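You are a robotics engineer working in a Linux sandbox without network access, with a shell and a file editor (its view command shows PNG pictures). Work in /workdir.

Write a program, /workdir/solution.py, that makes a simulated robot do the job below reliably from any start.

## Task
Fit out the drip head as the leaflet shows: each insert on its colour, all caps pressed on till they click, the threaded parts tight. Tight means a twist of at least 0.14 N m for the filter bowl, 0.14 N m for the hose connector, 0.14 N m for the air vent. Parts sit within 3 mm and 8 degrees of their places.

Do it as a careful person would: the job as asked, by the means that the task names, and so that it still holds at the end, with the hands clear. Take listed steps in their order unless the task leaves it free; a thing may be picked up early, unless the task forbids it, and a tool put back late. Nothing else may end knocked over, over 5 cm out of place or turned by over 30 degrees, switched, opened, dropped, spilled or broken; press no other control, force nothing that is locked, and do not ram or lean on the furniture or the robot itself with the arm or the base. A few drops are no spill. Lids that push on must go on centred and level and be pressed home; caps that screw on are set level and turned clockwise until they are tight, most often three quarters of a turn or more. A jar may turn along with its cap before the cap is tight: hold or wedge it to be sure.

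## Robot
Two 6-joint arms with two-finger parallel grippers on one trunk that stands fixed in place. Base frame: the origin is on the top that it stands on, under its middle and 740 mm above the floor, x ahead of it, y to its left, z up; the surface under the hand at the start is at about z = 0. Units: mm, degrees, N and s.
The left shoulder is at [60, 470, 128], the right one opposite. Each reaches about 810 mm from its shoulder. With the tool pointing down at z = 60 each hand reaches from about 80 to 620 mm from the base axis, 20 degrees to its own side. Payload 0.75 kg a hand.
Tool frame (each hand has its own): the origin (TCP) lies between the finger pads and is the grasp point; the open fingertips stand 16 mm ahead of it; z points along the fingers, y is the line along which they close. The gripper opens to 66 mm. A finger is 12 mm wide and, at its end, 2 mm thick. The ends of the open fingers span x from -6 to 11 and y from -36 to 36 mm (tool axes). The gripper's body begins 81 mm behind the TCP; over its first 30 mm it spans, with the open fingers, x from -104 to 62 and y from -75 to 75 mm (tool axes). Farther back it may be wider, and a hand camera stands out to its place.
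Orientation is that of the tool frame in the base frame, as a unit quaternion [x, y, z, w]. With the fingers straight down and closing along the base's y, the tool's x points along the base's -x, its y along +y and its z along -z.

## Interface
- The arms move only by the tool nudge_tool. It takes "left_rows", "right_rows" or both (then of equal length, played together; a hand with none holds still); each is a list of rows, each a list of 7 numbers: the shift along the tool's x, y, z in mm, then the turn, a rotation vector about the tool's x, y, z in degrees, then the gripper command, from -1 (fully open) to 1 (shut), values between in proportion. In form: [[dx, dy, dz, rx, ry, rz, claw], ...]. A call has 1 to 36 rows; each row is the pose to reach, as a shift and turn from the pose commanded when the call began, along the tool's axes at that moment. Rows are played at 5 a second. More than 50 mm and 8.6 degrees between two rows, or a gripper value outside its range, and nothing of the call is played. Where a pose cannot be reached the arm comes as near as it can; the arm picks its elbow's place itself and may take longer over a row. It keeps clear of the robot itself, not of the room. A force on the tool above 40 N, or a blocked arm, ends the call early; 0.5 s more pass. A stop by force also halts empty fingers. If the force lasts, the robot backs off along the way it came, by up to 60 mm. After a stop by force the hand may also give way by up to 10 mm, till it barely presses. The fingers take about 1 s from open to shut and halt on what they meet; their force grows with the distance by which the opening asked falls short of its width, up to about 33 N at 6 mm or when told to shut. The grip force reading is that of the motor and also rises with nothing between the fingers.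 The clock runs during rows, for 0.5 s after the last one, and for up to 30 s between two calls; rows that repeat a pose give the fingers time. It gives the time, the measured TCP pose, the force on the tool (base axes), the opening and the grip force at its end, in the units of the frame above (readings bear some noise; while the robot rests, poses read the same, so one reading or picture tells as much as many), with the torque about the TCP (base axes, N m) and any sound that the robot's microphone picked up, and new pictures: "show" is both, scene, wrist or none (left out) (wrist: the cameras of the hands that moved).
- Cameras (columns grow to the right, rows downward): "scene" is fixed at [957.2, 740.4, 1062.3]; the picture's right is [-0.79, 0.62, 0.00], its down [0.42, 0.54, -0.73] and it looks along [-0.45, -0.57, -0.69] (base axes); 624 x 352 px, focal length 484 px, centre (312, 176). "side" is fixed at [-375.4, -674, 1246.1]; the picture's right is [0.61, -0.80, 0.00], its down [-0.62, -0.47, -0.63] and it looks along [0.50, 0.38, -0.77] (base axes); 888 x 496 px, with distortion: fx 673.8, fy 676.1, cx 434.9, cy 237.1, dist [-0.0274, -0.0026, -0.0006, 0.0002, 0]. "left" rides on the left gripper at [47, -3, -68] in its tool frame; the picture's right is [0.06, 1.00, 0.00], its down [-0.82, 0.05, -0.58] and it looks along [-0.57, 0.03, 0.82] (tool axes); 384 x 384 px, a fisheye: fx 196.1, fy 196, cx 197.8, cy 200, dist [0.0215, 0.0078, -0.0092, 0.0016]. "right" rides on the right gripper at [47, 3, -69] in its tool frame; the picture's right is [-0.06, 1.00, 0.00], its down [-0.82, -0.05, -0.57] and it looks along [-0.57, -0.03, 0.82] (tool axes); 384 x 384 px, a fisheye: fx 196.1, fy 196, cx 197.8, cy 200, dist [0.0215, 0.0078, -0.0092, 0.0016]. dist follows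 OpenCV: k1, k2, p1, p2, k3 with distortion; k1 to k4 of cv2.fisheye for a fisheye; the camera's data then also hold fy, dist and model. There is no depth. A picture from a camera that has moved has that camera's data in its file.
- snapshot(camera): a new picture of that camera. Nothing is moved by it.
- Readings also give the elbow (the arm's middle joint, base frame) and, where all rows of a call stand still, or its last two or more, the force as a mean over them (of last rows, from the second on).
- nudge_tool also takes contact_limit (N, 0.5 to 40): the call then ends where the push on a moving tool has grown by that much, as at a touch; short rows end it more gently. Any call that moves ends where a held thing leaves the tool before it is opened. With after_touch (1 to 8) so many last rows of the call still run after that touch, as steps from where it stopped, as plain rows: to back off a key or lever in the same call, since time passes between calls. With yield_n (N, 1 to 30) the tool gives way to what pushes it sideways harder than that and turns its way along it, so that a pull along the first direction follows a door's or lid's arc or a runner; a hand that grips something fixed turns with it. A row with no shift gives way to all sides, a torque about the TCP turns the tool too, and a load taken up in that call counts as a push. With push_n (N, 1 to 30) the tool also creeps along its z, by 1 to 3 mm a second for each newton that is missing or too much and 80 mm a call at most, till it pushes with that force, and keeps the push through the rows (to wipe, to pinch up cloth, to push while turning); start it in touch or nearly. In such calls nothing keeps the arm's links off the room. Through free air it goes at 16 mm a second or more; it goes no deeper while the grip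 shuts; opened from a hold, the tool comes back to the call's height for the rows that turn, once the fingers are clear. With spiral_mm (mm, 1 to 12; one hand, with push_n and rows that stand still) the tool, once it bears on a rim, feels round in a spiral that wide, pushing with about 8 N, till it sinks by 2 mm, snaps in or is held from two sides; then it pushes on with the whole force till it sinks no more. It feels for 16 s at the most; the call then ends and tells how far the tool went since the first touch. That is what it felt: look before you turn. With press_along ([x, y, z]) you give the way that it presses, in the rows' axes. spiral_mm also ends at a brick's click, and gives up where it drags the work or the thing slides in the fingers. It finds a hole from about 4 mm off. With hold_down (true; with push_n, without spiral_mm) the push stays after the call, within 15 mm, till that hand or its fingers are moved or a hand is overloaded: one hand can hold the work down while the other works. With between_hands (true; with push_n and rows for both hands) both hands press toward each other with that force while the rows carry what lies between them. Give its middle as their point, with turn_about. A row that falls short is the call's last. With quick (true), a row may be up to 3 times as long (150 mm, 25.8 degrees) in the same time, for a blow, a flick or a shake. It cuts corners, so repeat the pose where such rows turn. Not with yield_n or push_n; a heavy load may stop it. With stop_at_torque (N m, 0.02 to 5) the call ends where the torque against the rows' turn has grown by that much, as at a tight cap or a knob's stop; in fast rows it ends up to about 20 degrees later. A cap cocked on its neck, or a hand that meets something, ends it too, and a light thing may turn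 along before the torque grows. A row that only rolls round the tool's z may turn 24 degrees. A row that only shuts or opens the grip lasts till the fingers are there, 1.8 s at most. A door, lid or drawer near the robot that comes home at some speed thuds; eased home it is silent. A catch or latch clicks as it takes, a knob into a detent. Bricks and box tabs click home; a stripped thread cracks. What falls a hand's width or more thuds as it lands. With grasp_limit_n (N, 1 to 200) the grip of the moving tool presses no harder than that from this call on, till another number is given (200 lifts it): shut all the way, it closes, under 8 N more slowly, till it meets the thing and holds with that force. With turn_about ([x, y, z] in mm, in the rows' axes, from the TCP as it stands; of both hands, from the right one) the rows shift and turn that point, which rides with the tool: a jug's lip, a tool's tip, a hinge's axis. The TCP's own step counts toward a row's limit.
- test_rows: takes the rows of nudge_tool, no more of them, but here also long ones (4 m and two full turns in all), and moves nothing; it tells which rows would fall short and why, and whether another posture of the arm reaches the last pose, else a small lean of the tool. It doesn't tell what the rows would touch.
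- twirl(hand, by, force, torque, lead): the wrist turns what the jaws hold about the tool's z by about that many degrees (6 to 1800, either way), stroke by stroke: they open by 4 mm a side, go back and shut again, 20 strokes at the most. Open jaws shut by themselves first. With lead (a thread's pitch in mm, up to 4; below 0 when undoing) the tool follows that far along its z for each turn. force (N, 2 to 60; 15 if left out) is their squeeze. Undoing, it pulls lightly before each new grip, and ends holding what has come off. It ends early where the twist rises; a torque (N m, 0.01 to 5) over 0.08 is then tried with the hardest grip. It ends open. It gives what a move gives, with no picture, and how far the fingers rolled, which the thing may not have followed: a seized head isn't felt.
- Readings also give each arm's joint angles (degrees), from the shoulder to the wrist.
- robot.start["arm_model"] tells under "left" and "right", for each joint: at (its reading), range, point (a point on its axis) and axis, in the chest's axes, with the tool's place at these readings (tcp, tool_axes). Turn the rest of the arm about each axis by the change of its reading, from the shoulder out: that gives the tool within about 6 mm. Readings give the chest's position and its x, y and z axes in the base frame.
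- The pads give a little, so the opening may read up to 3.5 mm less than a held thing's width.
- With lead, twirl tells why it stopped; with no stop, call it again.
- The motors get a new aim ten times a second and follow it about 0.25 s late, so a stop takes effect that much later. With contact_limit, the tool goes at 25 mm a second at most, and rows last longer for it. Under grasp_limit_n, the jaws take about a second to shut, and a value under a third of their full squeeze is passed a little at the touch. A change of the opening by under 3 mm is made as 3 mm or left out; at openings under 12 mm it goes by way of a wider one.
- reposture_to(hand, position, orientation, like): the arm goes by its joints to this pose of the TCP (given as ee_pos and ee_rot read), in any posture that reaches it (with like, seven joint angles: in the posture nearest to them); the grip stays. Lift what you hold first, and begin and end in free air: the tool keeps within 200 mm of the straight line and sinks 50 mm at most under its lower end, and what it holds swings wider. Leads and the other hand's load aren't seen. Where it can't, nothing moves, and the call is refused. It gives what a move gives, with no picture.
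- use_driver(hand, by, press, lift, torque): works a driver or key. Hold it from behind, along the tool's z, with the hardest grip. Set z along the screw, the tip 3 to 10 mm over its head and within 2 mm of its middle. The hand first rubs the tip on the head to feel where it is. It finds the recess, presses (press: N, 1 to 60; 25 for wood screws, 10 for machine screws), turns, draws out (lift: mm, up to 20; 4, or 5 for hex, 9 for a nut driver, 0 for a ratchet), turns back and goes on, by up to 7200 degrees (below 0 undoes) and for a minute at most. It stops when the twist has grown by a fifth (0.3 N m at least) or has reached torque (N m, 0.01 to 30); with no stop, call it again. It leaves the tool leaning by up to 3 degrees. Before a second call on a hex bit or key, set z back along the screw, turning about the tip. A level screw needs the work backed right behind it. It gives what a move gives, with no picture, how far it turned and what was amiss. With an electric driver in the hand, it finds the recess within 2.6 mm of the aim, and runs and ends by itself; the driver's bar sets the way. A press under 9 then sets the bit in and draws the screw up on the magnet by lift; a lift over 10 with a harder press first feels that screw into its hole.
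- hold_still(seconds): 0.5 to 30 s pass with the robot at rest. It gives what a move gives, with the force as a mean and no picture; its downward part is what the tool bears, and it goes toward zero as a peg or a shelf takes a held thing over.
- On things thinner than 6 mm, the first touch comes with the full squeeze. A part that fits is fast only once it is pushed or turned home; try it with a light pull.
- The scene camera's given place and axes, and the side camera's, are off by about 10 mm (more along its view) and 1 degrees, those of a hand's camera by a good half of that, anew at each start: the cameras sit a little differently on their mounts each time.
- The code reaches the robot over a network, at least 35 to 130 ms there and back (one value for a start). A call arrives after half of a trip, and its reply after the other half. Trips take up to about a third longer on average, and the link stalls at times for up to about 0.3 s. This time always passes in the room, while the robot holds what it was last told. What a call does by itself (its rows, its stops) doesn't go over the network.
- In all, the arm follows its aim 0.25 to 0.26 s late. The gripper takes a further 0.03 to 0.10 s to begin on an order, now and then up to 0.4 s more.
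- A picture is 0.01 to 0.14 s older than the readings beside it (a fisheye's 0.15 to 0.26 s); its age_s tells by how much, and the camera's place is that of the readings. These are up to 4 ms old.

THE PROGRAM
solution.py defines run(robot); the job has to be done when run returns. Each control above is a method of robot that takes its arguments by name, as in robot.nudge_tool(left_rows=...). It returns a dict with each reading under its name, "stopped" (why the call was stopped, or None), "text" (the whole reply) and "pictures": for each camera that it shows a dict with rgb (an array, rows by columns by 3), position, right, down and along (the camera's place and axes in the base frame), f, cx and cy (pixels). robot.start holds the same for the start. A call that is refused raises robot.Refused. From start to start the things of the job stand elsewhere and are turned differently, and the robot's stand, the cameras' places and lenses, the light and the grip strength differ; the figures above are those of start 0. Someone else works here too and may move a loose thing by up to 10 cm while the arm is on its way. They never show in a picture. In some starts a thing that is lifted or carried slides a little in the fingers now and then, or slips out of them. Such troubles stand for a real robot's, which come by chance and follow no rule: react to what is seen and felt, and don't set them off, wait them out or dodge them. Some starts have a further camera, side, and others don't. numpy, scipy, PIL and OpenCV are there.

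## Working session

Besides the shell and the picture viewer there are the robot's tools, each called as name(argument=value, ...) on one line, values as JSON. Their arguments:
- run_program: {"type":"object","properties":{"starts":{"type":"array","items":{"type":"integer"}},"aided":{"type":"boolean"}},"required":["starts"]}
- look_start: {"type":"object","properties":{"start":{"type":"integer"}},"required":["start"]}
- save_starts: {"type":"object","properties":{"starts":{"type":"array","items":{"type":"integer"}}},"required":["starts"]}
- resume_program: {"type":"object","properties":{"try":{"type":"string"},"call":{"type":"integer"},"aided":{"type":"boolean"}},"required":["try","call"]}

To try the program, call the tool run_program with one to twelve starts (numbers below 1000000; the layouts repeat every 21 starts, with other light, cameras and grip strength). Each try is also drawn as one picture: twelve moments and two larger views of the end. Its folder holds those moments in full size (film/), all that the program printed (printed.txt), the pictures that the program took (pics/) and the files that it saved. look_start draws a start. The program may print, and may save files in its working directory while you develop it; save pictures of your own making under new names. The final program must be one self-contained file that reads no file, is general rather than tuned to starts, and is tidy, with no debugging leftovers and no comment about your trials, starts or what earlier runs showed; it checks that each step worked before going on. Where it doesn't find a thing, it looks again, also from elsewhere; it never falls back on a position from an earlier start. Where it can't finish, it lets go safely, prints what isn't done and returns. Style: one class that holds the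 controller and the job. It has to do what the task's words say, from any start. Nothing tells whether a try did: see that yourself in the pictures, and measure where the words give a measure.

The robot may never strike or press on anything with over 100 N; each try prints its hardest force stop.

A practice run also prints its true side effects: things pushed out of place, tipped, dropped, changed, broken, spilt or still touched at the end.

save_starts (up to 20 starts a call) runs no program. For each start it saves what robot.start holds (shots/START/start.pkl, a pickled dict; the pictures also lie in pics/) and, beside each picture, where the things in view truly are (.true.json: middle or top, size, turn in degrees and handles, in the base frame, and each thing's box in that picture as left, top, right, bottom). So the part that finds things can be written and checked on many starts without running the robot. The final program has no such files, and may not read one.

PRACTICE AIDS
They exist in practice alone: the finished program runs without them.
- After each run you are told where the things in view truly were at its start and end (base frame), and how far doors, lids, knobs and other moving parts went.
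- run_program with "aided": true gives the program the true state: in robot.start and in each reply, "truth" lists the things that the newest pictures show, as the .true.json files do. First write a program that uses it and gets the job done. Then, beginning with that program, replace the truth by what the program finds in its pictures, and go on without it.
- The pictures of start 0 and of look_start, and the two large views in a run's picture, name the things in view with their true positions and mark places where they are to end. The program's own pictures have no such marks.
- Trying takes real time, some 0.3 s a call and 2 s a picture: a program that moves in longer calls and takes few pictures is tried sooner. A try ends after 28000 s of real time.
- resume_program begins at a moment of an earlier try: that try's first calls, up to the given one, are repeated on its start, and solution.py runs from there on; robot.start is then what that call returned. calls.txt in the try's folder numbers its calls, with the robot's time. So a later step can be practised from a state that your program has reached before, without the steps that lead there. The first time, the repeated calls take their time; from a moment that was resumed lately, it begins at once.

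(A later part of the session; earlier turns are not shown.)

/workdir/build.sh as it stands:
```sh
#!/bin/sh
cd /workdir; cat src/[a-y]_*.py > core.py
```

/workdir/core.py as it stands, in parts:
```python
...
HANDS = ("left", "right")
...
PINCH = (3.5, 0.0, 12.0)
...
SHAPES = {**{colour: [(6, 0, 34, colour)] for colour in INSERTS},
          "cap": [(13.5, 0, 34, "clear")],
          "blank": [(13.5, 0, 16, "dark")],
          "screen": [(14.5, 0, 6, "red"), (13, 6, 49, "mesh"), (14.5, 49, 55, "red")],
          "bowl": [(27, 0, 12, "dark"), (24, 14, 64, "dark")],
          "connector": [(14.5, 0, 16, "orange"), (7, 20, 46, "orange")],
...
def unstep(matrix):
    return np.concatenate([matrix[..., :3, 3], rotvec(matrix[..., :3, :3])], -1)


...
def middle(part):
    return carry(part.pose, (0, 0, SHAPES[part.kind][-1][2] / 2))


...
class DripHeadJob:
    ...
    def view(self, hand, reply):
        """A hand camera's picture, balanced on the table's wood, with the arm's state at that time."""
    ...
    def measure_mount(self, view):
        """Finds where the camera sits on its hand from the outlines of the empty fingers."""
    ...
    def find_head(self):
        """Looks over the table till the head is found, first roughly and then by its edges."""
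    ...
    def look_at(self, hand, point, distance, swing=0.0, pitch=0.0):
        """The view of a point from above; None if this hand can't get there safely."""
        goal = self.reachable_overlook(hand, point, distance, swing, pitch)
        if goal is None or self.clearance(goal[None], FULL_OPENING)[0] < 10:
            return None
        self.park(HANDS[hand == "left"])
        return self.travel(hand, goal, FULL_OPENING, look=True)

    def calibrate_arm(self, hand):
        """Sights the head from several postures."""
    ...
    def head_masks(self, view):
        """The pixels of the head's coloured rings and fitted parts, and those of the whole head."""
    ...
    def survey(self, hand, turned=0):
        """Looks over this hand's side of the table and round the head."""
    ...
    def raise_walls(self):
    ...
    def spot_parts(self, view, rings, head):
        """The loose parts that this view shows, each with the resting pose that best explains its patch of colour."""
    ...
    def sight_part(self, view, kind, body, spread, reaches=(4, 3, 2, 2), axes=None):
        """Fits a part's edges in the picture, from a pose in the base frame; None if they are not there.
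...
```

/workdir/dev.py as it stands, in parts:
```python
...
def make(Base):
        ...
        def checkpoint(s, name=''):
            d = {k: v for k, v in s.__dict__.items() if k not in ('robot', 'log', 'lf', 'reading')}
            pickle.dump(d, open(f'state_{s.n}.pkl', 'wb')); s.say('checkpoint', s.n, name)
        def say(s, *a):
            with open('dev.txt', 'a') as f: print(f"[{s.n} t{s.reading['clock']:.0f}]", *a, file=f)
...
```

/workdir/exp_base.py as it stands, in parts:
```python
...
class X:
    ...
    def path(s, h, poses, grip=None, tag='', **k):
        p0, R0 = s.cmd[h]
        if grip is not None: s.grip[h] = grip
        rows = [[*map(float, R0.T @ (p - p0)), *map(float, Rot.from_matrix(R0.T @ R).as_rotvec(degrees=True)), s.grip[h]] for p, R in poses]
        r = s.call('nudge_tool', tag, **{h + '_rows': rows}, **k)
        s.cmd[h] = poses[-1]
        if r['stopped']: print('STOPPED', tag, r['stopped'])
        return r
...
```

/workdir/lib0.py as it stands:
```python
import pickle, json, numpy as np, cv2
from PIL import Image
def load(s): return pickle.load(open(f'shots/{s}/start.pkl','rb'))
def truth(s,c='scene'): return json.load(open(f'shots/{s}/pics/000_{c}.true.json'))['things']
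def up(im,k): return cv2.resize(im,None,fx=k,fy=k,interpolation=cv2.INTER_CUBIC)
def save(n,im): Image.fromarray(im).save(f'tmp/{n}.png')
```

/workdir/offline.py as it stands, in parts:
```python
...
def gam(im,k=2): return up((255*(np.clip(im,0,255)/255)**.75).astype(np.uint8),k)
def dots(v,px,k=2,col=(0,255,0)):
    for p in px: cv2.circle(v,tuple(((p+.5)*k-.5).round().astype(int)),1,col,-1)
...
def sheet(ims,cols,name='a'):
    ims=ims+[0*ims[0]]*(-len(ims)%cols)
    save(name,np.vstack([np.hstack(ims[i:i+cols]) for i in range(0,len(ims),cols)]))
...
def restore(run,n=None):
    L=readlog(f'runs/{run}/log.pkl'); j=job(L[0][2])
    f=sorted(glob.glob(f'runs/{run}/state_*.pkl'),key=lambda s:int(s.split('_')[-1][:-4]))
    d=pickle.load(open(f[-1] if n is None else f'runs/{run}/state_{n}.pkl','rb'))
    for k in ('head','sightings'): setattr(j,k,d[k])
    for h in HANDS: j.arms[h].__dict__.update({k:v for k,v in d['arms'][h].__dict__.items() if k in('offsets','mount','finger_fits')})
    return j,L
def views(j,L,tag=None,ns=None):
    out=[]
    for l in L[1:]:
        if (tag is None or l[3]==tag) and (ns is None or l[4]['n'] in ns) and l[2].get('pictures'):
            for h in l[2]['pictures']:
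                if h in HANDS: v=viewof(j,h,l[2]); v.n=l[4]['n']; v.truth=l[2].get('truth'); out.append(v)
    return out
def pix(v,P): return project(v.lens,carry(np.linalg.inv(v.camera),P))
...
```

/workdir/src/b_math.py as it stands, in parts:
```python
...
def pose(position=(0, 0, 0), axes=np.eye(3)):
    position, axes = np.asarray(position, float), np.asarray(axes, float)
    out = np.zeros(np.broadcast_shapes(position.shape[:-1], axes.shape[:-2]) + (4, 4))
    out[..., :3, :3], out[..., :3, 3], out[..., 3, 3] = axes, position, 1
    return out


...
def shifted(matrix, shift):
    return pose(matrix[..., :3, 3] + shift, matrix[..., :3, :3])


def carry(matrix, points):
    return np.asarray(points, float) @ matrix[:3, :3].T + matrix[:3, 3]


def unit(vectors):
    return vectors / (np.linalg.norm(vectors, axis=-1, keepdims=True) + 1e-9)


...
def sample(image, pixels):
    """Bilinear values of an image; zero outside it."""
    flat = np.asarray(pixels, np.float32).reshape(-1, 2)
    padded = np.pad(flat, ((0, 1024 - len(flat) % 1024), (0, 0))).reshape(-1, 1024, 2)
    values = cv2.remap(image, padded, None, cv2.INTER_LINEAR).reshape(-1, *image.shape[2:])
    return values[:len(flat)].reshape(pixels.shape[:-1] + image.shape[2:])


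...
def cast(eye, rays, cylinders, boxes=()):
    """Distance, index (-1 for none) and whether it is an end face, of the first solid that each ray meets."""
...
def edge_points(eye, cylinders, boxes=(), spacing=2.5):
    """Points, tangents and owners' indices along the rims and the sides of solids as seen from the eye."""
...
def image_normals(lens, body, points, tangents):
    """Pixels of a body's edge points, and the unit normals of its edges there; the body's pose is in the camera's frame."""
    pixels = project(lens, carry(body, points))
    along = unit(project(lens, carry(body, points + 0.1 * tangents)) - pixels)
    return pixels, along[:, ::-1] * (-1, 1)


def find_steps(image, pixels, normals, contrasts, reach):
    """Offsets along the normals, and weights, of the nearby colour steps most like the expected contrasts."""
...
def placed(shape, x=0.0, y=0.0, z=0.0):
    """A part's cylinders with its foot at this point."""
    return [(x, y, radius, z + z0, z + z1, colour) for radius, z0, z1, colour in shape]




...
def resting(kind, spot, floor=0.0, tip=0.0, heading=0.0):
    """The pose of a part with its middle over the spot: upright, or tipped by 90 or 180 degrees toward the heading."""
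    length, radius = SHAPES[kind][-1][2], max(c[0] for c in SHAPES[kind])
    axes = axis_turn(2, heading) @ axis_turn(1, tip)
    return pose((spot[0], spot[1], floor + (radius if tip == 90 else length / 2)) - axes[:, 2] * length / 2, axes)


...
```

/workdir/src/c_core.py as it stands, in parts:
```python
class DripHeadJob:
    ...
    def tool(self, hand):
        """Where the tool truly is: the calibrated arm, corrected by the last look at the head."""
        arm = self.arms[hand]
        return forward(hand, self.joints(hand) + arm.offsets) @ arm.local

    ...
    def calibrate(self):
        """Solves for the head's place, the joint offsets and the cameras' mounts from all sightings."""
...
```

View /workdir/tmp/a.png

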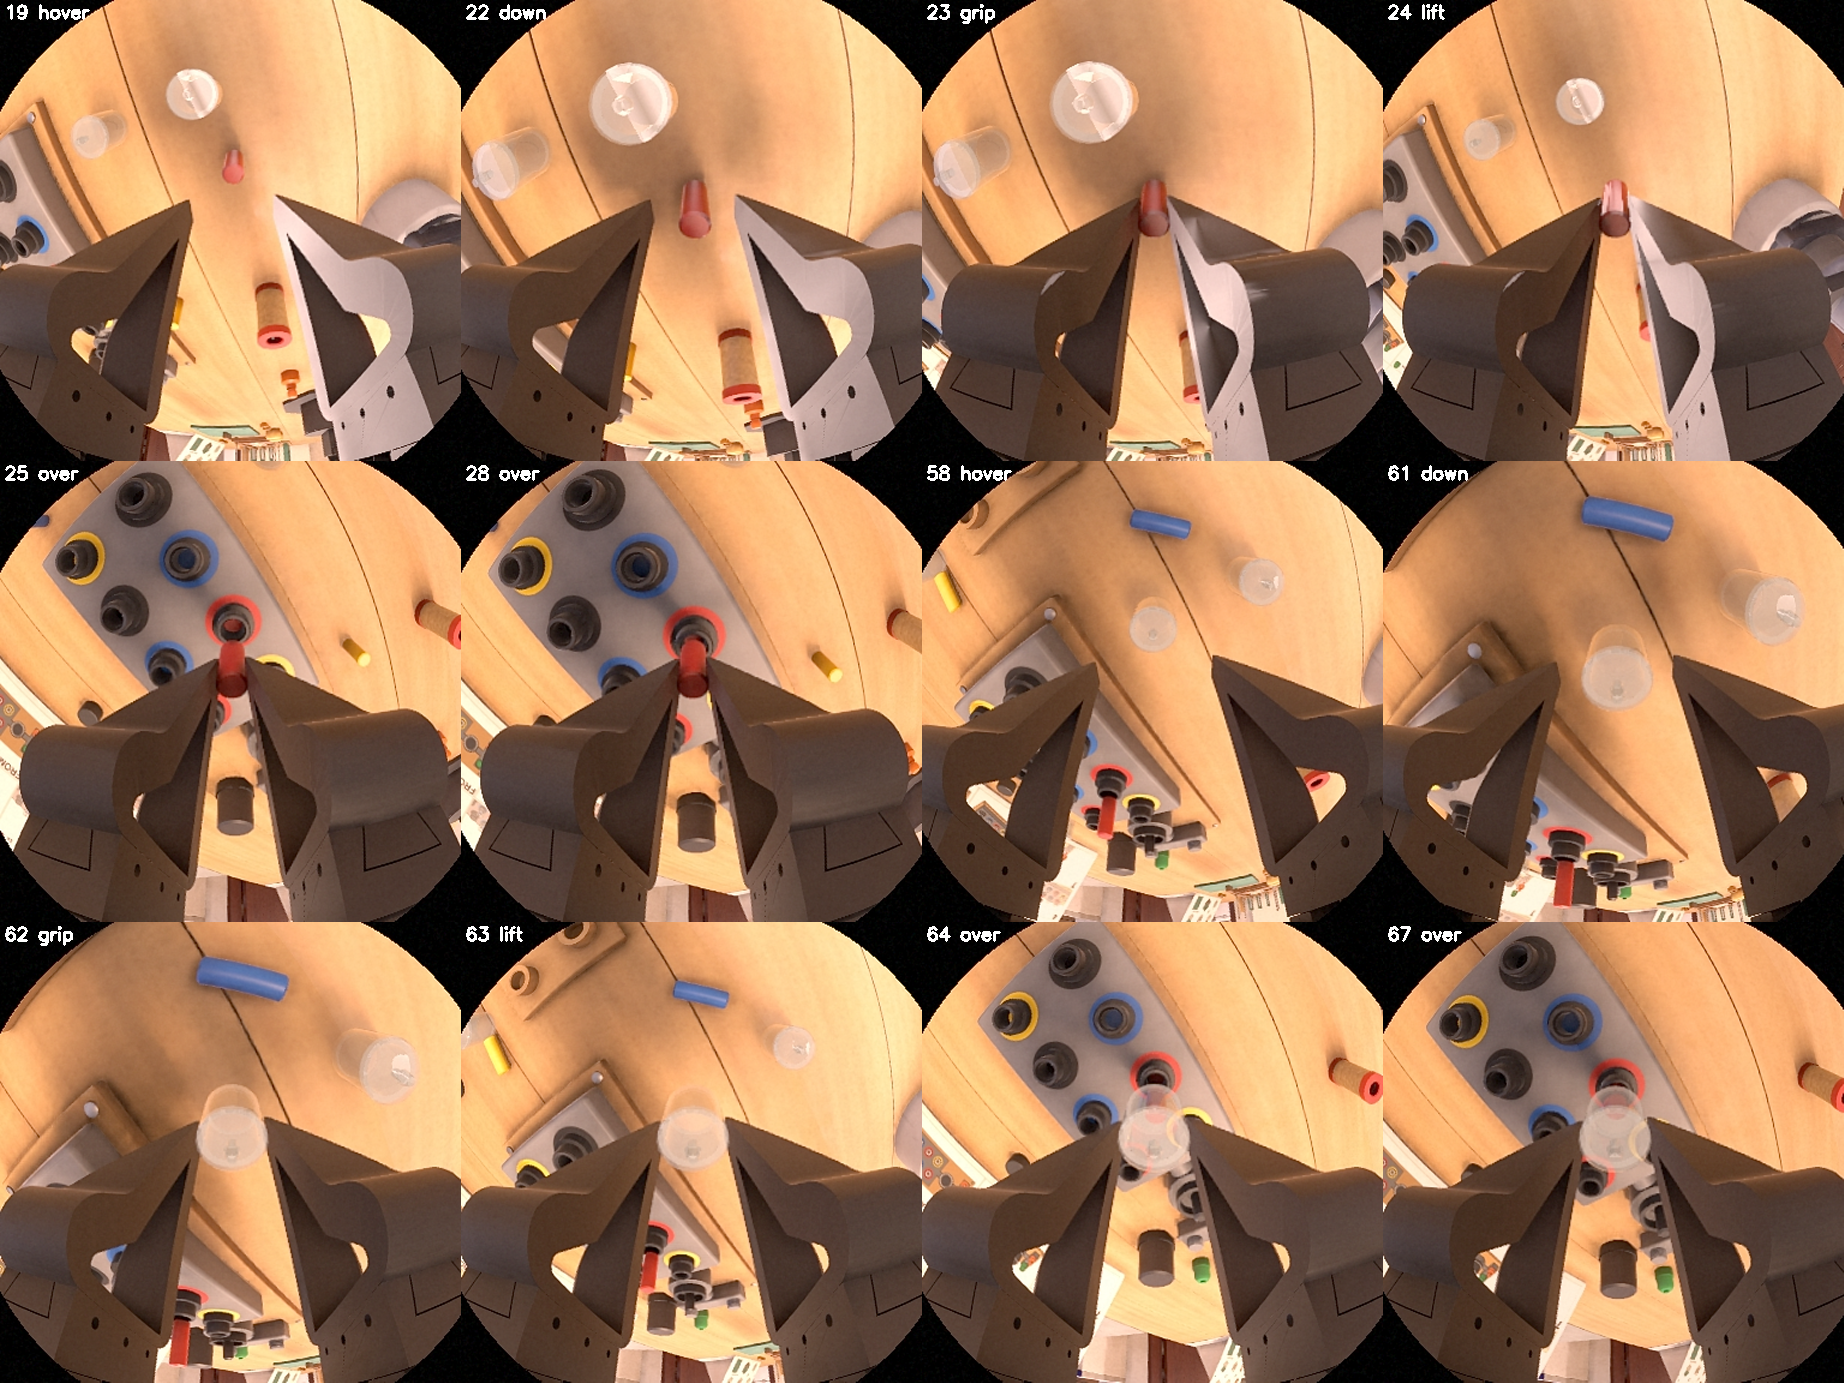

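```bash
cd /workdir && ./build.sh && cat > t18.py <<'E'
from offline import *
ims=[]
for run,sets in (('005_start1',[('red',19,22,23,24,25,28),('cap',58,61,62,63,64,67),('cap',71,74,75,76,77,80)]),('005_start8',[('red',19,22,23,24,25,28)])):
  j,L=restore(run); j.calibrate()
  for kind,*ns in sets:
    V=views(j,L,ns=ns)
    if len(V)<6: print('skip',[v.n for v in V]); continue
    tools=[v.camera@np.linalg.inv(j.arms[v.hand].mount) for v in V]
    body=resting(kind,carry(tools[2],PINCH))
    for k,v in enumerate(V):
        if k<2: fit=j.sight_part(v,kind,body,(3,3,.5,.01,.01,.01),(8,6,4,3,2,2),np.eye(3)); 
        else:
            if k==2: hold=np.linalg.inv(tools[2])@body; hold[1,3]=0
            fit=j.sight_part(v,kind,tools[k]@hold,(1.5,.7,1,1,1.5,.01),(4,3,2,2),tools[k][:3,:3])
        if fit is None: print(v.n,'none'); ims.append(np.zeros((280,280,3),np.uint8)); continue
        if k<2: body=fit.pose
        H=np.linalg.inv(tools[k])@fit.pose
        print(run,kind,v.n,fit.count,round(fit.share,2),'foot',fit.pose[:3,3],'in tool',H[:3,3],'axis',H[:3,2])
        c=pix(v,carry(fit.pose,(0,0,17))).round().astype(int); im=gam(v.lens['rgb'],1)
        im=cv2.resize(im,None,fx=3.5,fy=3.5,interpolation=cv2.INTER_CUBIC)
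        P,_,_=edge_points(np.linalg.inv(fit.pose)[:3,:3]@v.camera[:3,3]+np.linalg.inv(fit.pose)[:3,3],placed(SHAPES[kind]),spacing=3)
        dots(im,pix(v,carry(fit.pose,P)),3.5)
        x,y=(c*3.5).astype(int); ims.append(im[y-140:y+140,x-140:x+140])
sheet(ims,6)
E
python t18.py
```

```text
005_start1 red 19 57 0.61 foot [135.25 -89.76  -0.15] in tool [ 5.59  0.69 84.77] axis [-0.   -0.02 -1.  ]
005_start1 red 22 72 0.77 foot [135.28 -90.15  -0.27] in tool [ 2.15  0.45 36.49] axis [ 0.  0. -1.]
005_start1 red 23 27 0.79 foot [136.   -89.79  -0.15] in tool [ 2.31 -0.26 36.76] axis [ 0.01  0.01 -1.  ]
005_start1 red 24 26 0.76 foot [136.15 -90.42  58.62] in tool [ 1.57 -0.07 37.05] axis [ 0.02  0.   -1.  ]
005_start1 red 25 27 0.82 foot [303.61 -45.37  80.44] in tool [ 1.82 -0.19 37.1 ] axis [ 0.02  0.01 -1.  ]
005_start1 red 28 27 0.79 foot [301.78 -47.76  62.29] in tool [ 2.03 -0.18 36.95] axis [ 0.01  0.01 -1.  ]
58 none
005_start1 cap 61 69 0.49 foot [ 211.05 -138.03   -0.21] in tool [ 3.12  0.73 35.25] axis [ 0.  0. -1.]
005_start1 cap 62 64 0.7 foot [ 211.91 -137.67   -0.81] in tool [ 3.01 -0.33 36.96] axis [ 0.04  0.01 -1.  ]
005_start1 cap 63 54 0.59 foot [ 211.09 -139.21   59.52] in tool [ 3.84  0.01 36.8 ] axis [ 0.01  0.   -1.  ]
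005_start1 cap 64 59 0.66 foot [303.37 -45.95  96.09] in tool [ 3.15 -0.31 36.78] axis [ 0.02  0.01 -1.  ]
005_start1 cap 67 61 0.67 foot [303.06 -46.88  80.35] in tool [ 2.07 -0.45 36.96] axis [ 0.06  0.01 -1.  ]
71 none
005_start1 cap 74 71 0.49 foot [ 334.88 -282.22   -0.68] in tool [13.22 -2.02 34.97] axis [-0.26  0.   -0.97]
005_start1 cap 75 58 0.59 foot [ 334.14 -279.82   -1.13] in tool [12.58 -0.28 36.  ] axis [-0.25  0.01 -0.97]
005_start1 cap 76 47 0.48 foot [ 336.26 -281.64   59.74] in tool [11.15 -0.03 36.81] axis [-0.23  0.01 -0.97]
005_start1 cap 77 41 0.41 foot [ 302.59 -100.21   92.09] in tool [13.54 -0.5  36.07] axis [-0.27  0.01 -0.96]
005_start1 cap 80 62 0.63 foot [301.46 -99.44  80.45] in tool [11.42 -0.17 36.05] axis [-0.22  0.01 -0.98]
005_start8 red 19 70 0.76 foot [ 401.42 -397.11   -0.23] in tool [ 7.01 -2.71 85.3 ] axis [-0.01  0.02 -1.  ]
005_start8 red 22 60 0.65 foot [ 401.74 -397.17   -0.47] in tool [ 6.33 -2.9  37.76] axis [ 0. -0. -1.]
005_start8 red 23 42 0.79 foot [ 401.8  -394.91   -0.54] in tool [ 6.14 -0.74 38.02] axis [ 0.01  0.01 -1.  ]
005_start8 red 24 40 0.78 foot [ 401.27 -394.91   56.63] in tool [ 6.08 -0.47 37.82] axis [ 0.  0. -1.]
005_start8 red 25 38 0.72 foot [ 298.63 -100.55   75.63] in tool [ 6.32 -0.45 37.9 ] axis [ 0.01  0.01 -1.  ]
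005_start8 red 28 32 0.62 foot [298.81 -99.98  63.74] in tool [ 6.48 -0.41 37.67] axis [ 0.01  0.01 -1.  ]
```

View /workdir/tmp/a.png

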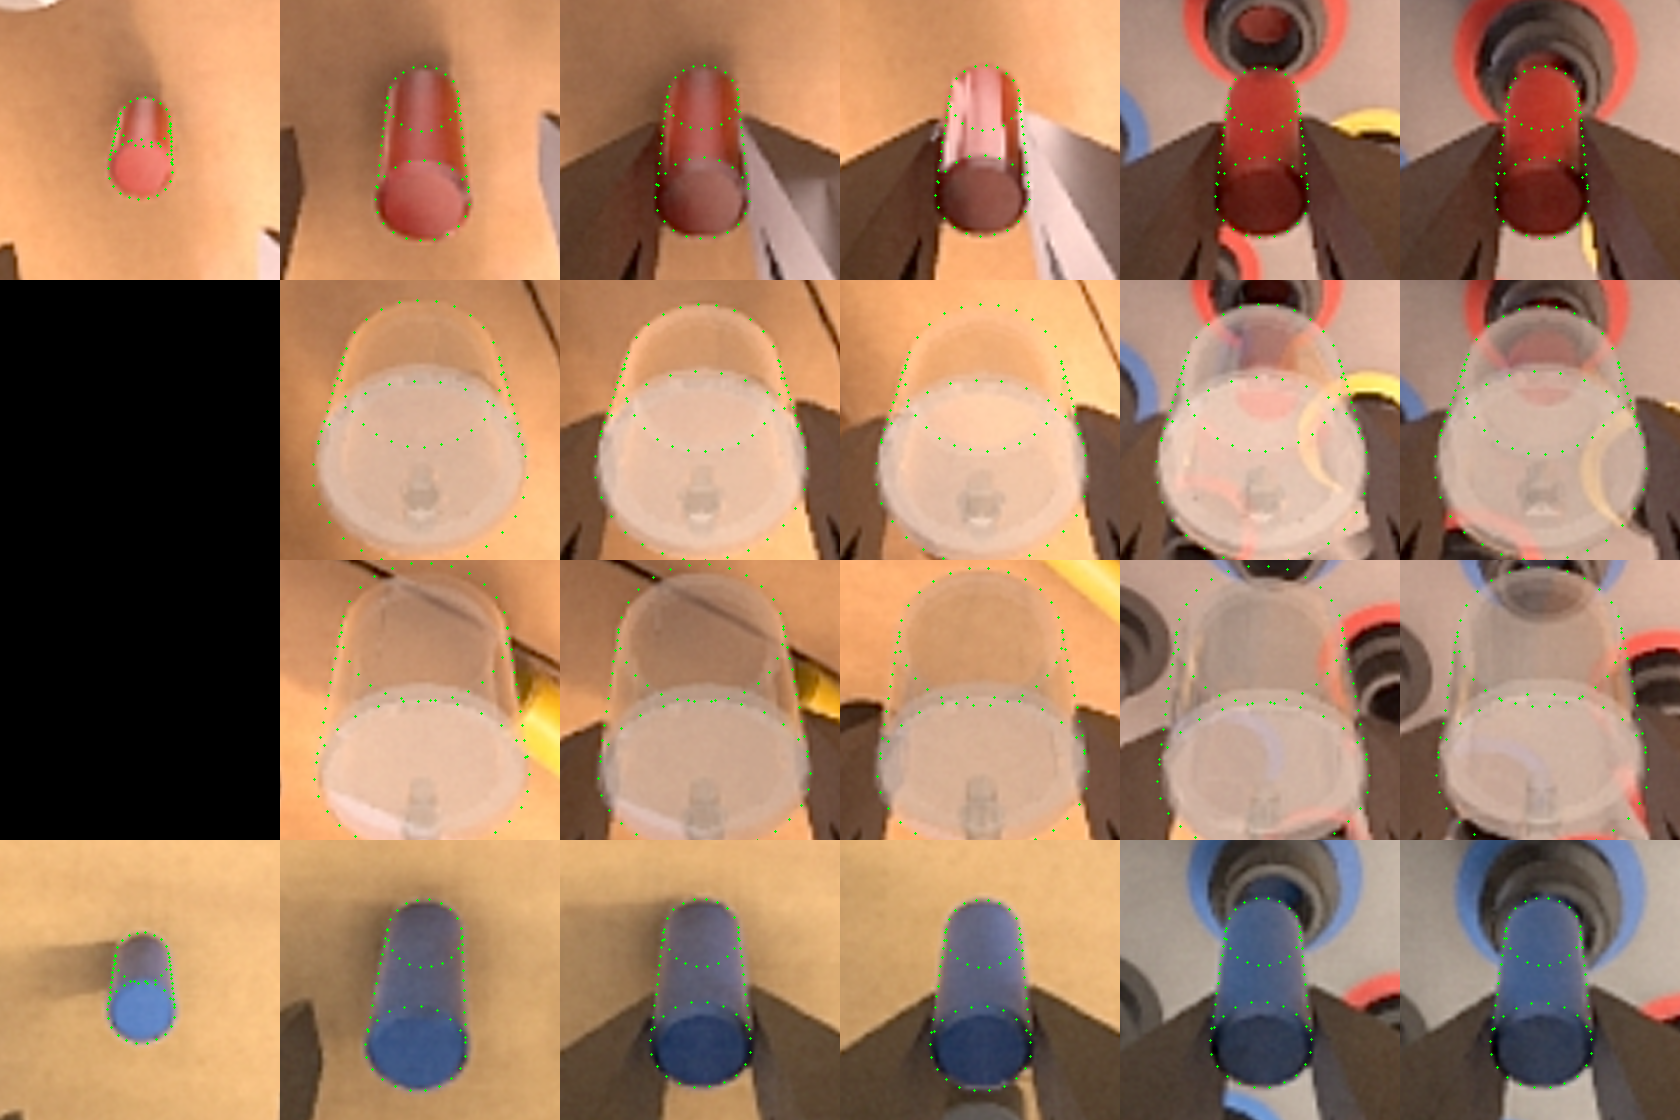

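```bash
cd /workdir && cat > shapefit.py <<'E'
from offline import *
def visible(v,body,solids,spacing=1.3):
    rel=np.linalg.inv(v.camera)@body; eye=np.linalg.inv(rel)[:3,3]
    P,T,O=edge_points(eye,solids,spacing=spacing); px,N=image_normals(v.lens,rel,P,T); d=np.linalg.norm(P-eye,axis=1)
    keep=(cast(eye,unit(P-eye),solids)[0]>d-1.2)&(sample(v.free,px)>.99)
    return P[keep],px[keep],N[keep],O[keep]
def draw(v,body,shape,k=5,size=400):
    c=pix(v,carry(body,(0,0,shape[-1][2]/2))); im=cv2.resize(gam(v.lens['rgb'],1),None,fx=k,fy=k,interpolation=cv2.INTER_CUBIC)
    dots(im,visible(v,body,placed(shape),2)[1],k); im=cv2.copyMakeBorder(im,size,size,size,size,0)
    x,y=(c*k).astype(int)+size; return im[y-size//2:y+size//2,x-size//2:x+size//2]
def fitshape(groups,make,p0,sd=1.5,reaches=(5,4,3,2,2,2)):
    """groups: list of (body, [views]); standing parts."""
    n=len(p0); x=np.r_[p0,np.zeros(2*len(groups))]; x0=x.copy()
    def parts(x): return make(x[:n]),[shifted(b,(x[n+2*i],x[n+2*i+1],0)) for i,(b,_) in enumerate(groups)]
    for reach in reaches:
        shape,B=parts(x); data=[]
        for i,(_,V) in enumerate(groups):
            for v in V:
                P,px,N,O=visible(v,B[i],placed(shape))
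                C=sample(v.image,px+(reach+.5)*N)-sample(v.image,px-(reach+.5)*N)
                off,w=find_steps(v.image,px,N,C,reach); S=np.array([s[:3] for s in shape])[O]
                data.append((i,v,P[:,:2]/S[:,:1],(P[:,2]-S[:,1])/(S[:,2]-S[:,1]),O,px+off[:,None]*N,N,np.sqrt(w)))
        def res(x):
            shape,B=parts(x); out=[(x-x0)/np.r_[[sd]*n,[4]*(len(x)-n)]]
            for i,v,sp,u,O,G,N,w in data:
                S=np.array([s[:3] for s in shape])[O]; P=np.c_[sp*S[:,:1],S[:,1]+u*(S[:,2]-S[:,1])]
                out.append(w*np.sum((pix(v,carry(B[i],P))-G)*N,1)/(reach/4))
            return np.concatenate(out)
        x=least_squares(res,x,loss='cauchy',max_nfev=6).x
    return x[:n],parts(x)
E
cat > t19.py <<'E'
from shapefit import *
G=[]
for run in ('005_start1','005_start8'):
  j,L=restore(run); j.calibrate()
  for a,b in ((58,61),(71,74),(84,87)):
    V=views(j,L,ns=[a,b]); tool=V[1].camera@np.linalg.inv(j.arms[V[1].hand].mount)
    S=[p for p in j.spot_parts(V[0],*j.head_masks(V[0])) if np.linalg.norm(p.pose[:2,3]-tool[:2,3])<25]
    print(run,a,[(p.kind,p.pose[:3,3],p.score) for p in S])
    if S and S[0].kind=='cap': G.append((S[0].pose,V))
p,(shape,B)=fitshape(G,lambda p:[(p[0],0,p[1],'clear'),(p[2],p[1],p[3],'clear')],[12.3,29,13.3,32]); print(p)
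sheet([draw(v,b,shape,4,330) for b,(_,V) in zip(B,G) for v in V],5)
E
python t19.py
```

```text
005_start1 58 [('cap', array([ 211.2 , -138.86,    0.  ]), np.float64(0.8536764705882353))]
005_start1 71 [('yellow', array([ 332.24, -265.04,    6.  ]), np.float64(0.7649720670391061)), ('cap', array([ 333.88, -283.12,    0.  ]), np.float64(0.8601351351351352))]
005_start1 84 [('blank', array([ 416.41, -276.23,    0.  ]), np.float64(0.7750151607034567))]
005_start8 58 [('cap', array([ 157.3 , -154.48,    0.  ]), np.float64(0.8717201166180758))]
005_start8 71 [('cap', array([ 417.56, -274.37,    0.  ]), np.float64(0.8190018039687312))]Traceback (most recent call last):
  File "/workdir/t19.py", line 6, in <module>
    V=views(j,L,ns=[a,b]); tool=V[1].camera@np.linalg.inv(j.arms[V[1].hand].mount)
                                ~^^^
IndexError: list index out of range
```

View /workdir/tmp/a.png

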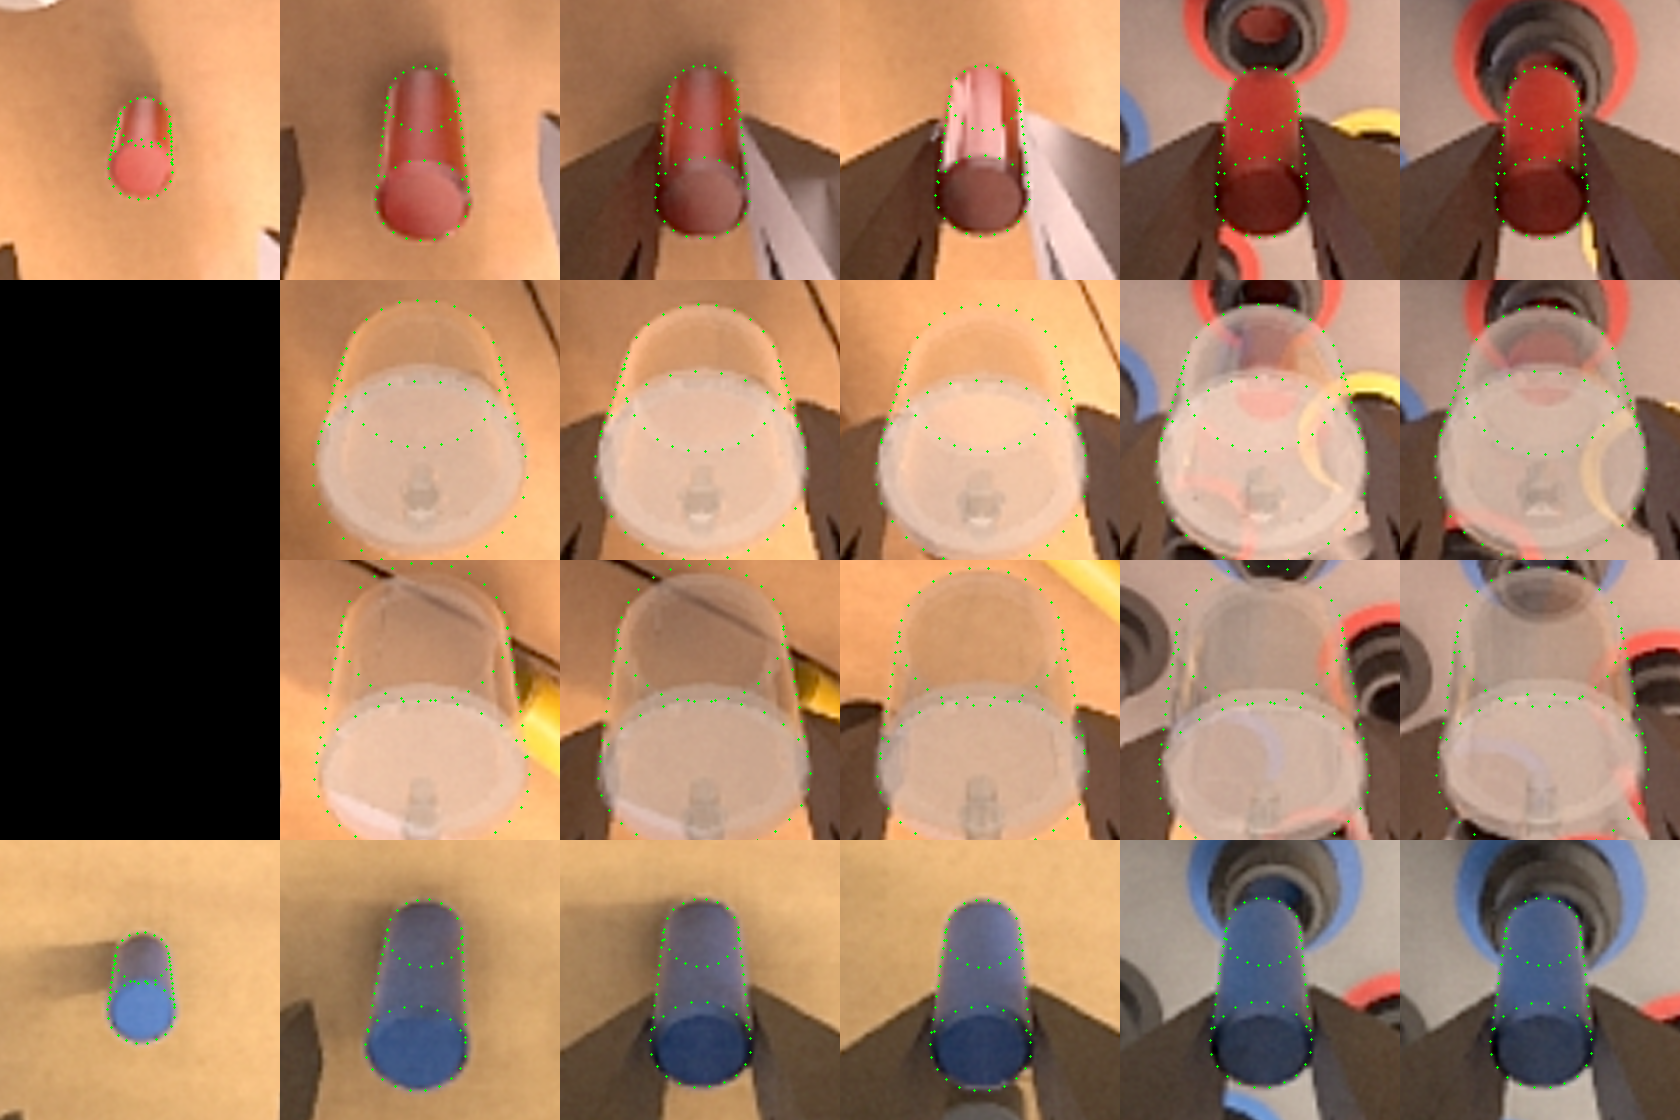

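```bash
cd /workdir && cat > solution.py <<'E'
import sys; sys.path.insert(0,'/workdir')
from core import *
import dev, traceback
class J(dev.make(DripHeadJob)): pass
def run(robot):
    s=J(robot); T=robot.start['truth']
    try:
        for h in HANDS: s.measure_mount(s.view(h,robot.start))
        s.tag='cal'; h=s.find_head(); s.say('head',unstep(s.head))
        for h in ('left','right'):
            s.calibrate_arm(h); a=s.arms[h]; s.say(h,'offs',a.offsets,(a.mount-a.given_mount)[:3,3],'head',unstep(s.head),[(x.count,round(float(x.share),2)) for x in s.sightings if x.hand==h])
        s.checkpoint('cal')
        s.tag='survey'
        for h in ('right','left'): s.survey(h)
        s.raise_walls(); s.checkpoint('survey')
        for p in s.parts: s.say(p.kind,middle(p),round(p.pose[2,2],1),round(p.votes,2),round(p.quality,2))
        for kind in ('bowl','vent','connector','screen','blank','cap'):
            P=[p for p in s.parts if p.kind==kind]
            if not P: continue
            p=max(P,key=lambda p:p.votes); m=middle(p); h='left' if m[1]>0 else 'right'; s.tag=kind
            for d,sw,pi in ((140,0,0),(135,60,20),(135,-60,20),(140,0,40),(140,30,55)):
                s.look_at(h,m,d,sw,pi)
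    except Exception: s.say(traceback.format_exc())
E
```

```text
(no output)
```

run_program(starts=[13,23,9,1], aided=true)

```text
start 13: the program ran to its end; ended at 188 s after 64 calls; force stops 0; side effects: none; picture: runs/008_start13/film.png
truly, at the start (base frame, mm): red flow insert middle [102.0, -54.0, 17.0], turned 14.0 degrees; blue flow insert middle [187.0, -566.0, 17.0], turned -101.0 degrees; yellow flow insert middle [395.0, -516.0, 17.0], turned 85.0 degrees; yellow flow insert middle [100.0, -340.0, 6.0], turned 142.0 degrees; red flow insert middle [91.0, 10.0, 17.0], turned 88.0 degrees; blue flow insert middle [197.0, -340.0, 6.0], turned 11.0 degrees; filter screen middle [10.0, 95.0, 28.0], turned 159.0 degrees; clear outlet cap middle [129.0, -272.0, 21.0], turned -126.0 degrees; clear outlet cap middle [192.0, -239.0, 21.0], turned -51.0 degrees; blanking cap middle [409.0, -378.0, 8.0], turned -25.0 degrees; clear outlet cap middle [374.0, -219.0, 21.0], turned -179.0 degrees; clear outlet cap middle [356.0, -331.0, 21.0], turned -127.0 degrees; clear outlet cap middle [512.0, -423.0, 21.0], turned 72.0 degrees; clear outlet cap middle [439.0, -118.0, 21.0], turned 55.0 degrees; blanking cap middle [342.0, -518.0, 8.0], turned -4.0 degrees; filter bowl middle [432.0, 294.0, 33.0], turned -35.0 degrees
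truly, at the end (base frame, mm): red flow insert middle [102.0, -54.0, 17.0], turned 14.0 degrees; blue flow insert middle [187.0, -566.0, 17.0], turned -101.0 degrees; yellow flow insert middle [395.0, -516.0, 17.0], turned 85.0 degrees; yellow flow insert middle [100.0, -340.0, 6.0], turned 142.0 degrees; red flow insert middle [91.0, 10.0, 17.0], turned 88.0 degrees; blue flow insert middle [197.0, -340.0, 6.0], turned 11.0 degrees; filter screen middle [10.0, 95.0, 28.0], turned 159.0 degrees; clear outlet cap middle [129.0, -272.0, 21.0], turned -126.0 degrees; clear outlet cap middle [192.0, -239.0, 21.0], turned -51.0 degrees; blanking cap middle [409.0, -378.0, 8.0], turned -25.0 degrees; clear outlet cap middle [374.0, -219.0, 21.0], turned -179.0 degrees; clear outlet cap middle [356.0, -331.0, 21.0], turned -127.0 degrees; clear outlet cap middle [512.0, -423.0, 21.0], turned 72.0 degrees; clear outlet cap middle [439.0, -118.0, 21.0], turned 55.0 degrees; blanking cap middle [342.0, -518.0, 8.0], turned -4.0 degrees; filter bowl middle [432.0, 294.0, 33.0], turned -35.0 degrees

start 23: the program ran to its end; ended at 219 s after 68 calls; force stops 0; side effects: none; picture: runs/008_start23/film.png
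truly, at the start (base frame, mm): red flow insert middle [248.0, -259.0, 17.0], turned 127.0 degrees; blue flow insert middle [452.0, -368.0, 17.0], turned 86.0 degrees; yellow flow insert middle [355.0, -583.0, 17.0], turned 82.0 degrees; yellow flow insert middle [191.0, -492.0, 17.0], turned -160.0 degrees; red flow insert middle [482.0, -405.0, 17.0], turned 175.0 degrees; blue flow insert middle [400.0, -268.0, 17.0], turned 75.0 degrees; filter screen middle [351.0, 240.0, 28.0], turned -86.0 degrees; clear outlet cap middle [453.0, -34.0, 21.0], turned 77.0 degrees; clear outlet cap middle [462.0, -173.0, 21.0], turned 73.0 degrees; blanking cap middle [465.0, -483.0, 8.0], turned 137.0 degrees; clear outlet cap middle [472.0, -97.0, 21.0], turned -160.0 degrees; clear outlet cap middle [297.0, -530.0, 21.0], turned 28.0 degrees; clear outlet cap middle [211.0, 19.0, 21.0], turned -137.0 degrees; clear outlet cap middle [150.0, -367.0, 21.0], turned 102.0 degrees; blanking cap middle [61.0, -279.0, 8.0], turned 106.0 degrees; filter bowl middle [138.0, -50.0, 33.0], turned -85.0 degrees
truly, at the end (base frame, mm): red flow insert middle [248.0, -259.0, 17.0], turned 127.0 degrees; blue flow insert middle [452.0, -368.0, 17.0], turned 86.0 degrees; yellow flow insert middle [355.0, -583.0, 17.0], turned 82.0 degrees; yellow flow insert middle [191.0, -492.0, 17.0], turned -160.0 degrees; red flow insert middle [482.0, -405.0, 17.0], turned 175.0 degrees; blue flow insert middle [400.0, -268.0, 17.0], turned 75.0 degrees; filter screen middle [351.0, 240.0, 28.0], turned -86.0 degrees; clear outlet cap middle [453.0, -34.0, 21.0], turned 77.0 degrees; clear outlet cap middle [462.0, -173.0, 21.0], turned 73.0 degrees; blanking cap middle [465.0, -483.0,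 8.0], turned 137.0 degrees; clear outlet cap middle [472.0, -97.0, 21.0], turned -160.0 degrees; clear outlet cap middle [297.0, -530.0, 21.0], turned 28.0 degrees; clear outlet cap middle [211.0, 19.0, 21.0], turned -137.0 degrees; clear outlet cap middle [150.0, -367.0, 21.0], turned 102.0 degrees; blanking cap middle [61.0, -279.0, 8.0], turned 106.0 degrees; filter bowl middle [138.0, -50.0, 33.0], turned -85.0 degrees

start 9: the program ran to its end; ended at 202 s after 66 calls; force stops 0; side effects: none; picture: runs/008_start9/film.png
truly, at the start (base frame, mm): red flow insert middle [263.0, -381.0, 6.0], turned -70.0 degrees; blue flow insert middle [188.0, -204.0, 17.0], turned -135.0 degrees; yellow flow insert middle [204.0, -431.0, 17.0], turned 92.0 degrees; yellow flow insert middle [199.0, 50.0, 17.0], turned -48.0 degrees; red flow insert middle [138.0, -125.0, 17.0], turned 106.0 degrees; blue flow insert middle [407.0, -511.0, 17.0], turned -33.0 degrees; filter screen middle [434.0, 173.0, 28.0], turned 176.0 degrees; clear outlet cap middle [445.0, -120.0, 21.0], turned -28.0 degrees; clear outlet cap middle [568.0, -437.0, 21.0], turned 47.0 degrees; blanking cap middle [418.0, -378.0, 8.0], turned 103.0 degrees; clear outlet cap middle [343.0, -450.0, 21.0], turned -104.0 degrees; clear outlet cap middle [476.0, -58.0, 21.0], turned 71.0 degrees; clear outlet cap middle [56.0, -288.0, 21.0], turned -9.0 degrees; clear outlet cap middle [514.0, -232.0, 21.0], turned -126.0 degrees; blanking cap middle [442.0, -241.0, 8.0], turned -31.0 degrees; filter bowl middle [462.0, 98.0, 33.0], turned -48.0 degrees
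truly, at the end (base frame, mm): red flow insert middle [263.0, -381.0, 6.0], turned -70.0 degrees; blue flow insert middle [188.0, -204.0, 17.0], turned -135.0 degrees; yellow flow insert middle [204.0, -431.0, 17.0], turned 92.0 degrees; yellow flow insert middle [199.0, 50.0, 17.0], turned -48.0 degrees; red flow insert middle [138.0, -125.0, 17.0], turned 106.0 degrees; blue flow insert middle [407.0, -511.0, 17.0], turned -33.0 degrees; filter screen middle [434.0, 173.0, 28.0], turned 176.0 degrees; clear outlet cap middle [498.0, -99.0, 21.0], turned -20.0 degrees; clear outlet cap middle [568.0, -437.0, 21.0], turned 47.0 degrees; blanking cap middle [418.0, -378.0, 8.0], turned 103.0 degrees; clear outlet cap middle [343.0, -450.0, 21.0], turned -104.0 degrees; clear outlet cap middle [476.0, -58.0, 21.0], turned 71.0 degrees; clear outlet cap middle [56.0, -288.0, 21.0], turned -9.0 degrees; clear outlet cap middle [514.0, -232.0, 21.0], turned -126.0 degrees; blanking cap middle [442.0, -241.0, 8.0], turned -31.0 degrees; filter bowl middle [462.0, 98.0, 33.0], turned -48.0 degrees

start 1: the program ran to its end; ended at 212 s after 69 calls; force stops 0; side effects: none; picture: runs/008_start1/film.png
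truly, at the start (base frame, mm): red flow insert middle [136.0, -90.0, 17.0], turned 170.0 degrees; blue flow insert middle [384.0, -219.0, 17.0], turned -105.0 degrees; yellow flow insert middle [266.0, -438.0, 17.0], turned 170.0 degrees; yellow flow insert middle [229.0, 34.0, 17.0], turned -12.0 degrees; red flow insert middle [440.0, -334.0, 17.0], turned -50.0 degrees; blue flow insert middle [370.0, -348.0, 17.0], turned 24.0 degrees; filter screen middle [136.0, 44.0, 28.0], turned 157.0 degrees; clear outlet cap middle [212.0, -137.0, 21.0], turned 1.0 degrees; clear outlet cap middle [338.0, -279.0, 21.0], turned 29.0 degrees; blanking cap middle [492.0, -46.0, 8.0], turned 87.0 degrees; clear outlet cap middle [498.0, -394.0, 21.0], turned 180.0 degrees; clear outlet cap middle [482.0, 70.0, 21.0], turned 119.0 degrees; clear outlet cap middle [146.0, -137.0, 21.0], turned 178.0 degrees; clear outlet cap middle [386.0, -440.0, 21.0], turned -145.0 degrees; blanking cap middle [417.0, -270.0, 8.0], turned 115.0 degrees; filter bowl middle [431.0, 157.0, 33.0], turned -21.0 degrees
truly, at the end (base frame, mm): red flow insert middle [136.0, -90.0, 17.0], turned 170.0 degrees; blue flow insert middle [384.0, -219.0, 17.0], turned -105.0 degrees; yellow flow insert middle [266.0, -438.0, 17.0], turned 170.0 degrees; yellow flow insert middle [229.0, 34.0, 17.0], turned -12.0 degrees; red flow insert middle [440.0, -334.0, 17.0], turned -50.0 degrees; blue flow insert middle [370.0, -348.0, 17.0], turned 24.0 degrees; filter screen middle [136.0, 44.0, 28.0], turned 157.0 degrees; clear outlet cap middle [212.0, -137.0, 21.0], turned 1.0 degrees; clear outlet cap middle [338.0, -279.0, 21.0], turned 29.0 degrees; blanking cap middle [492.0, -46.0, 8.0],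 turned 87.0 degrees; clear outlet cap middle [498.0, -394.0, 21.0], turned 180.0 degrees; clear outlet cap middle [482.0, 70.0, 21.0], turned 119.0 degrees; clear outlet cap middle [146.0, -137.0, 21.0], turned 178.0 degrees; clear outlet cap middle [386.0, -440.0, 21.0], turned -145.0 degrees; blanking cap middle [417.0, -270.0, 8.0], turned 115.0 degrees; filter bowl middle [431.0, 157.0, 33.0], turned -21.0 degrees
```

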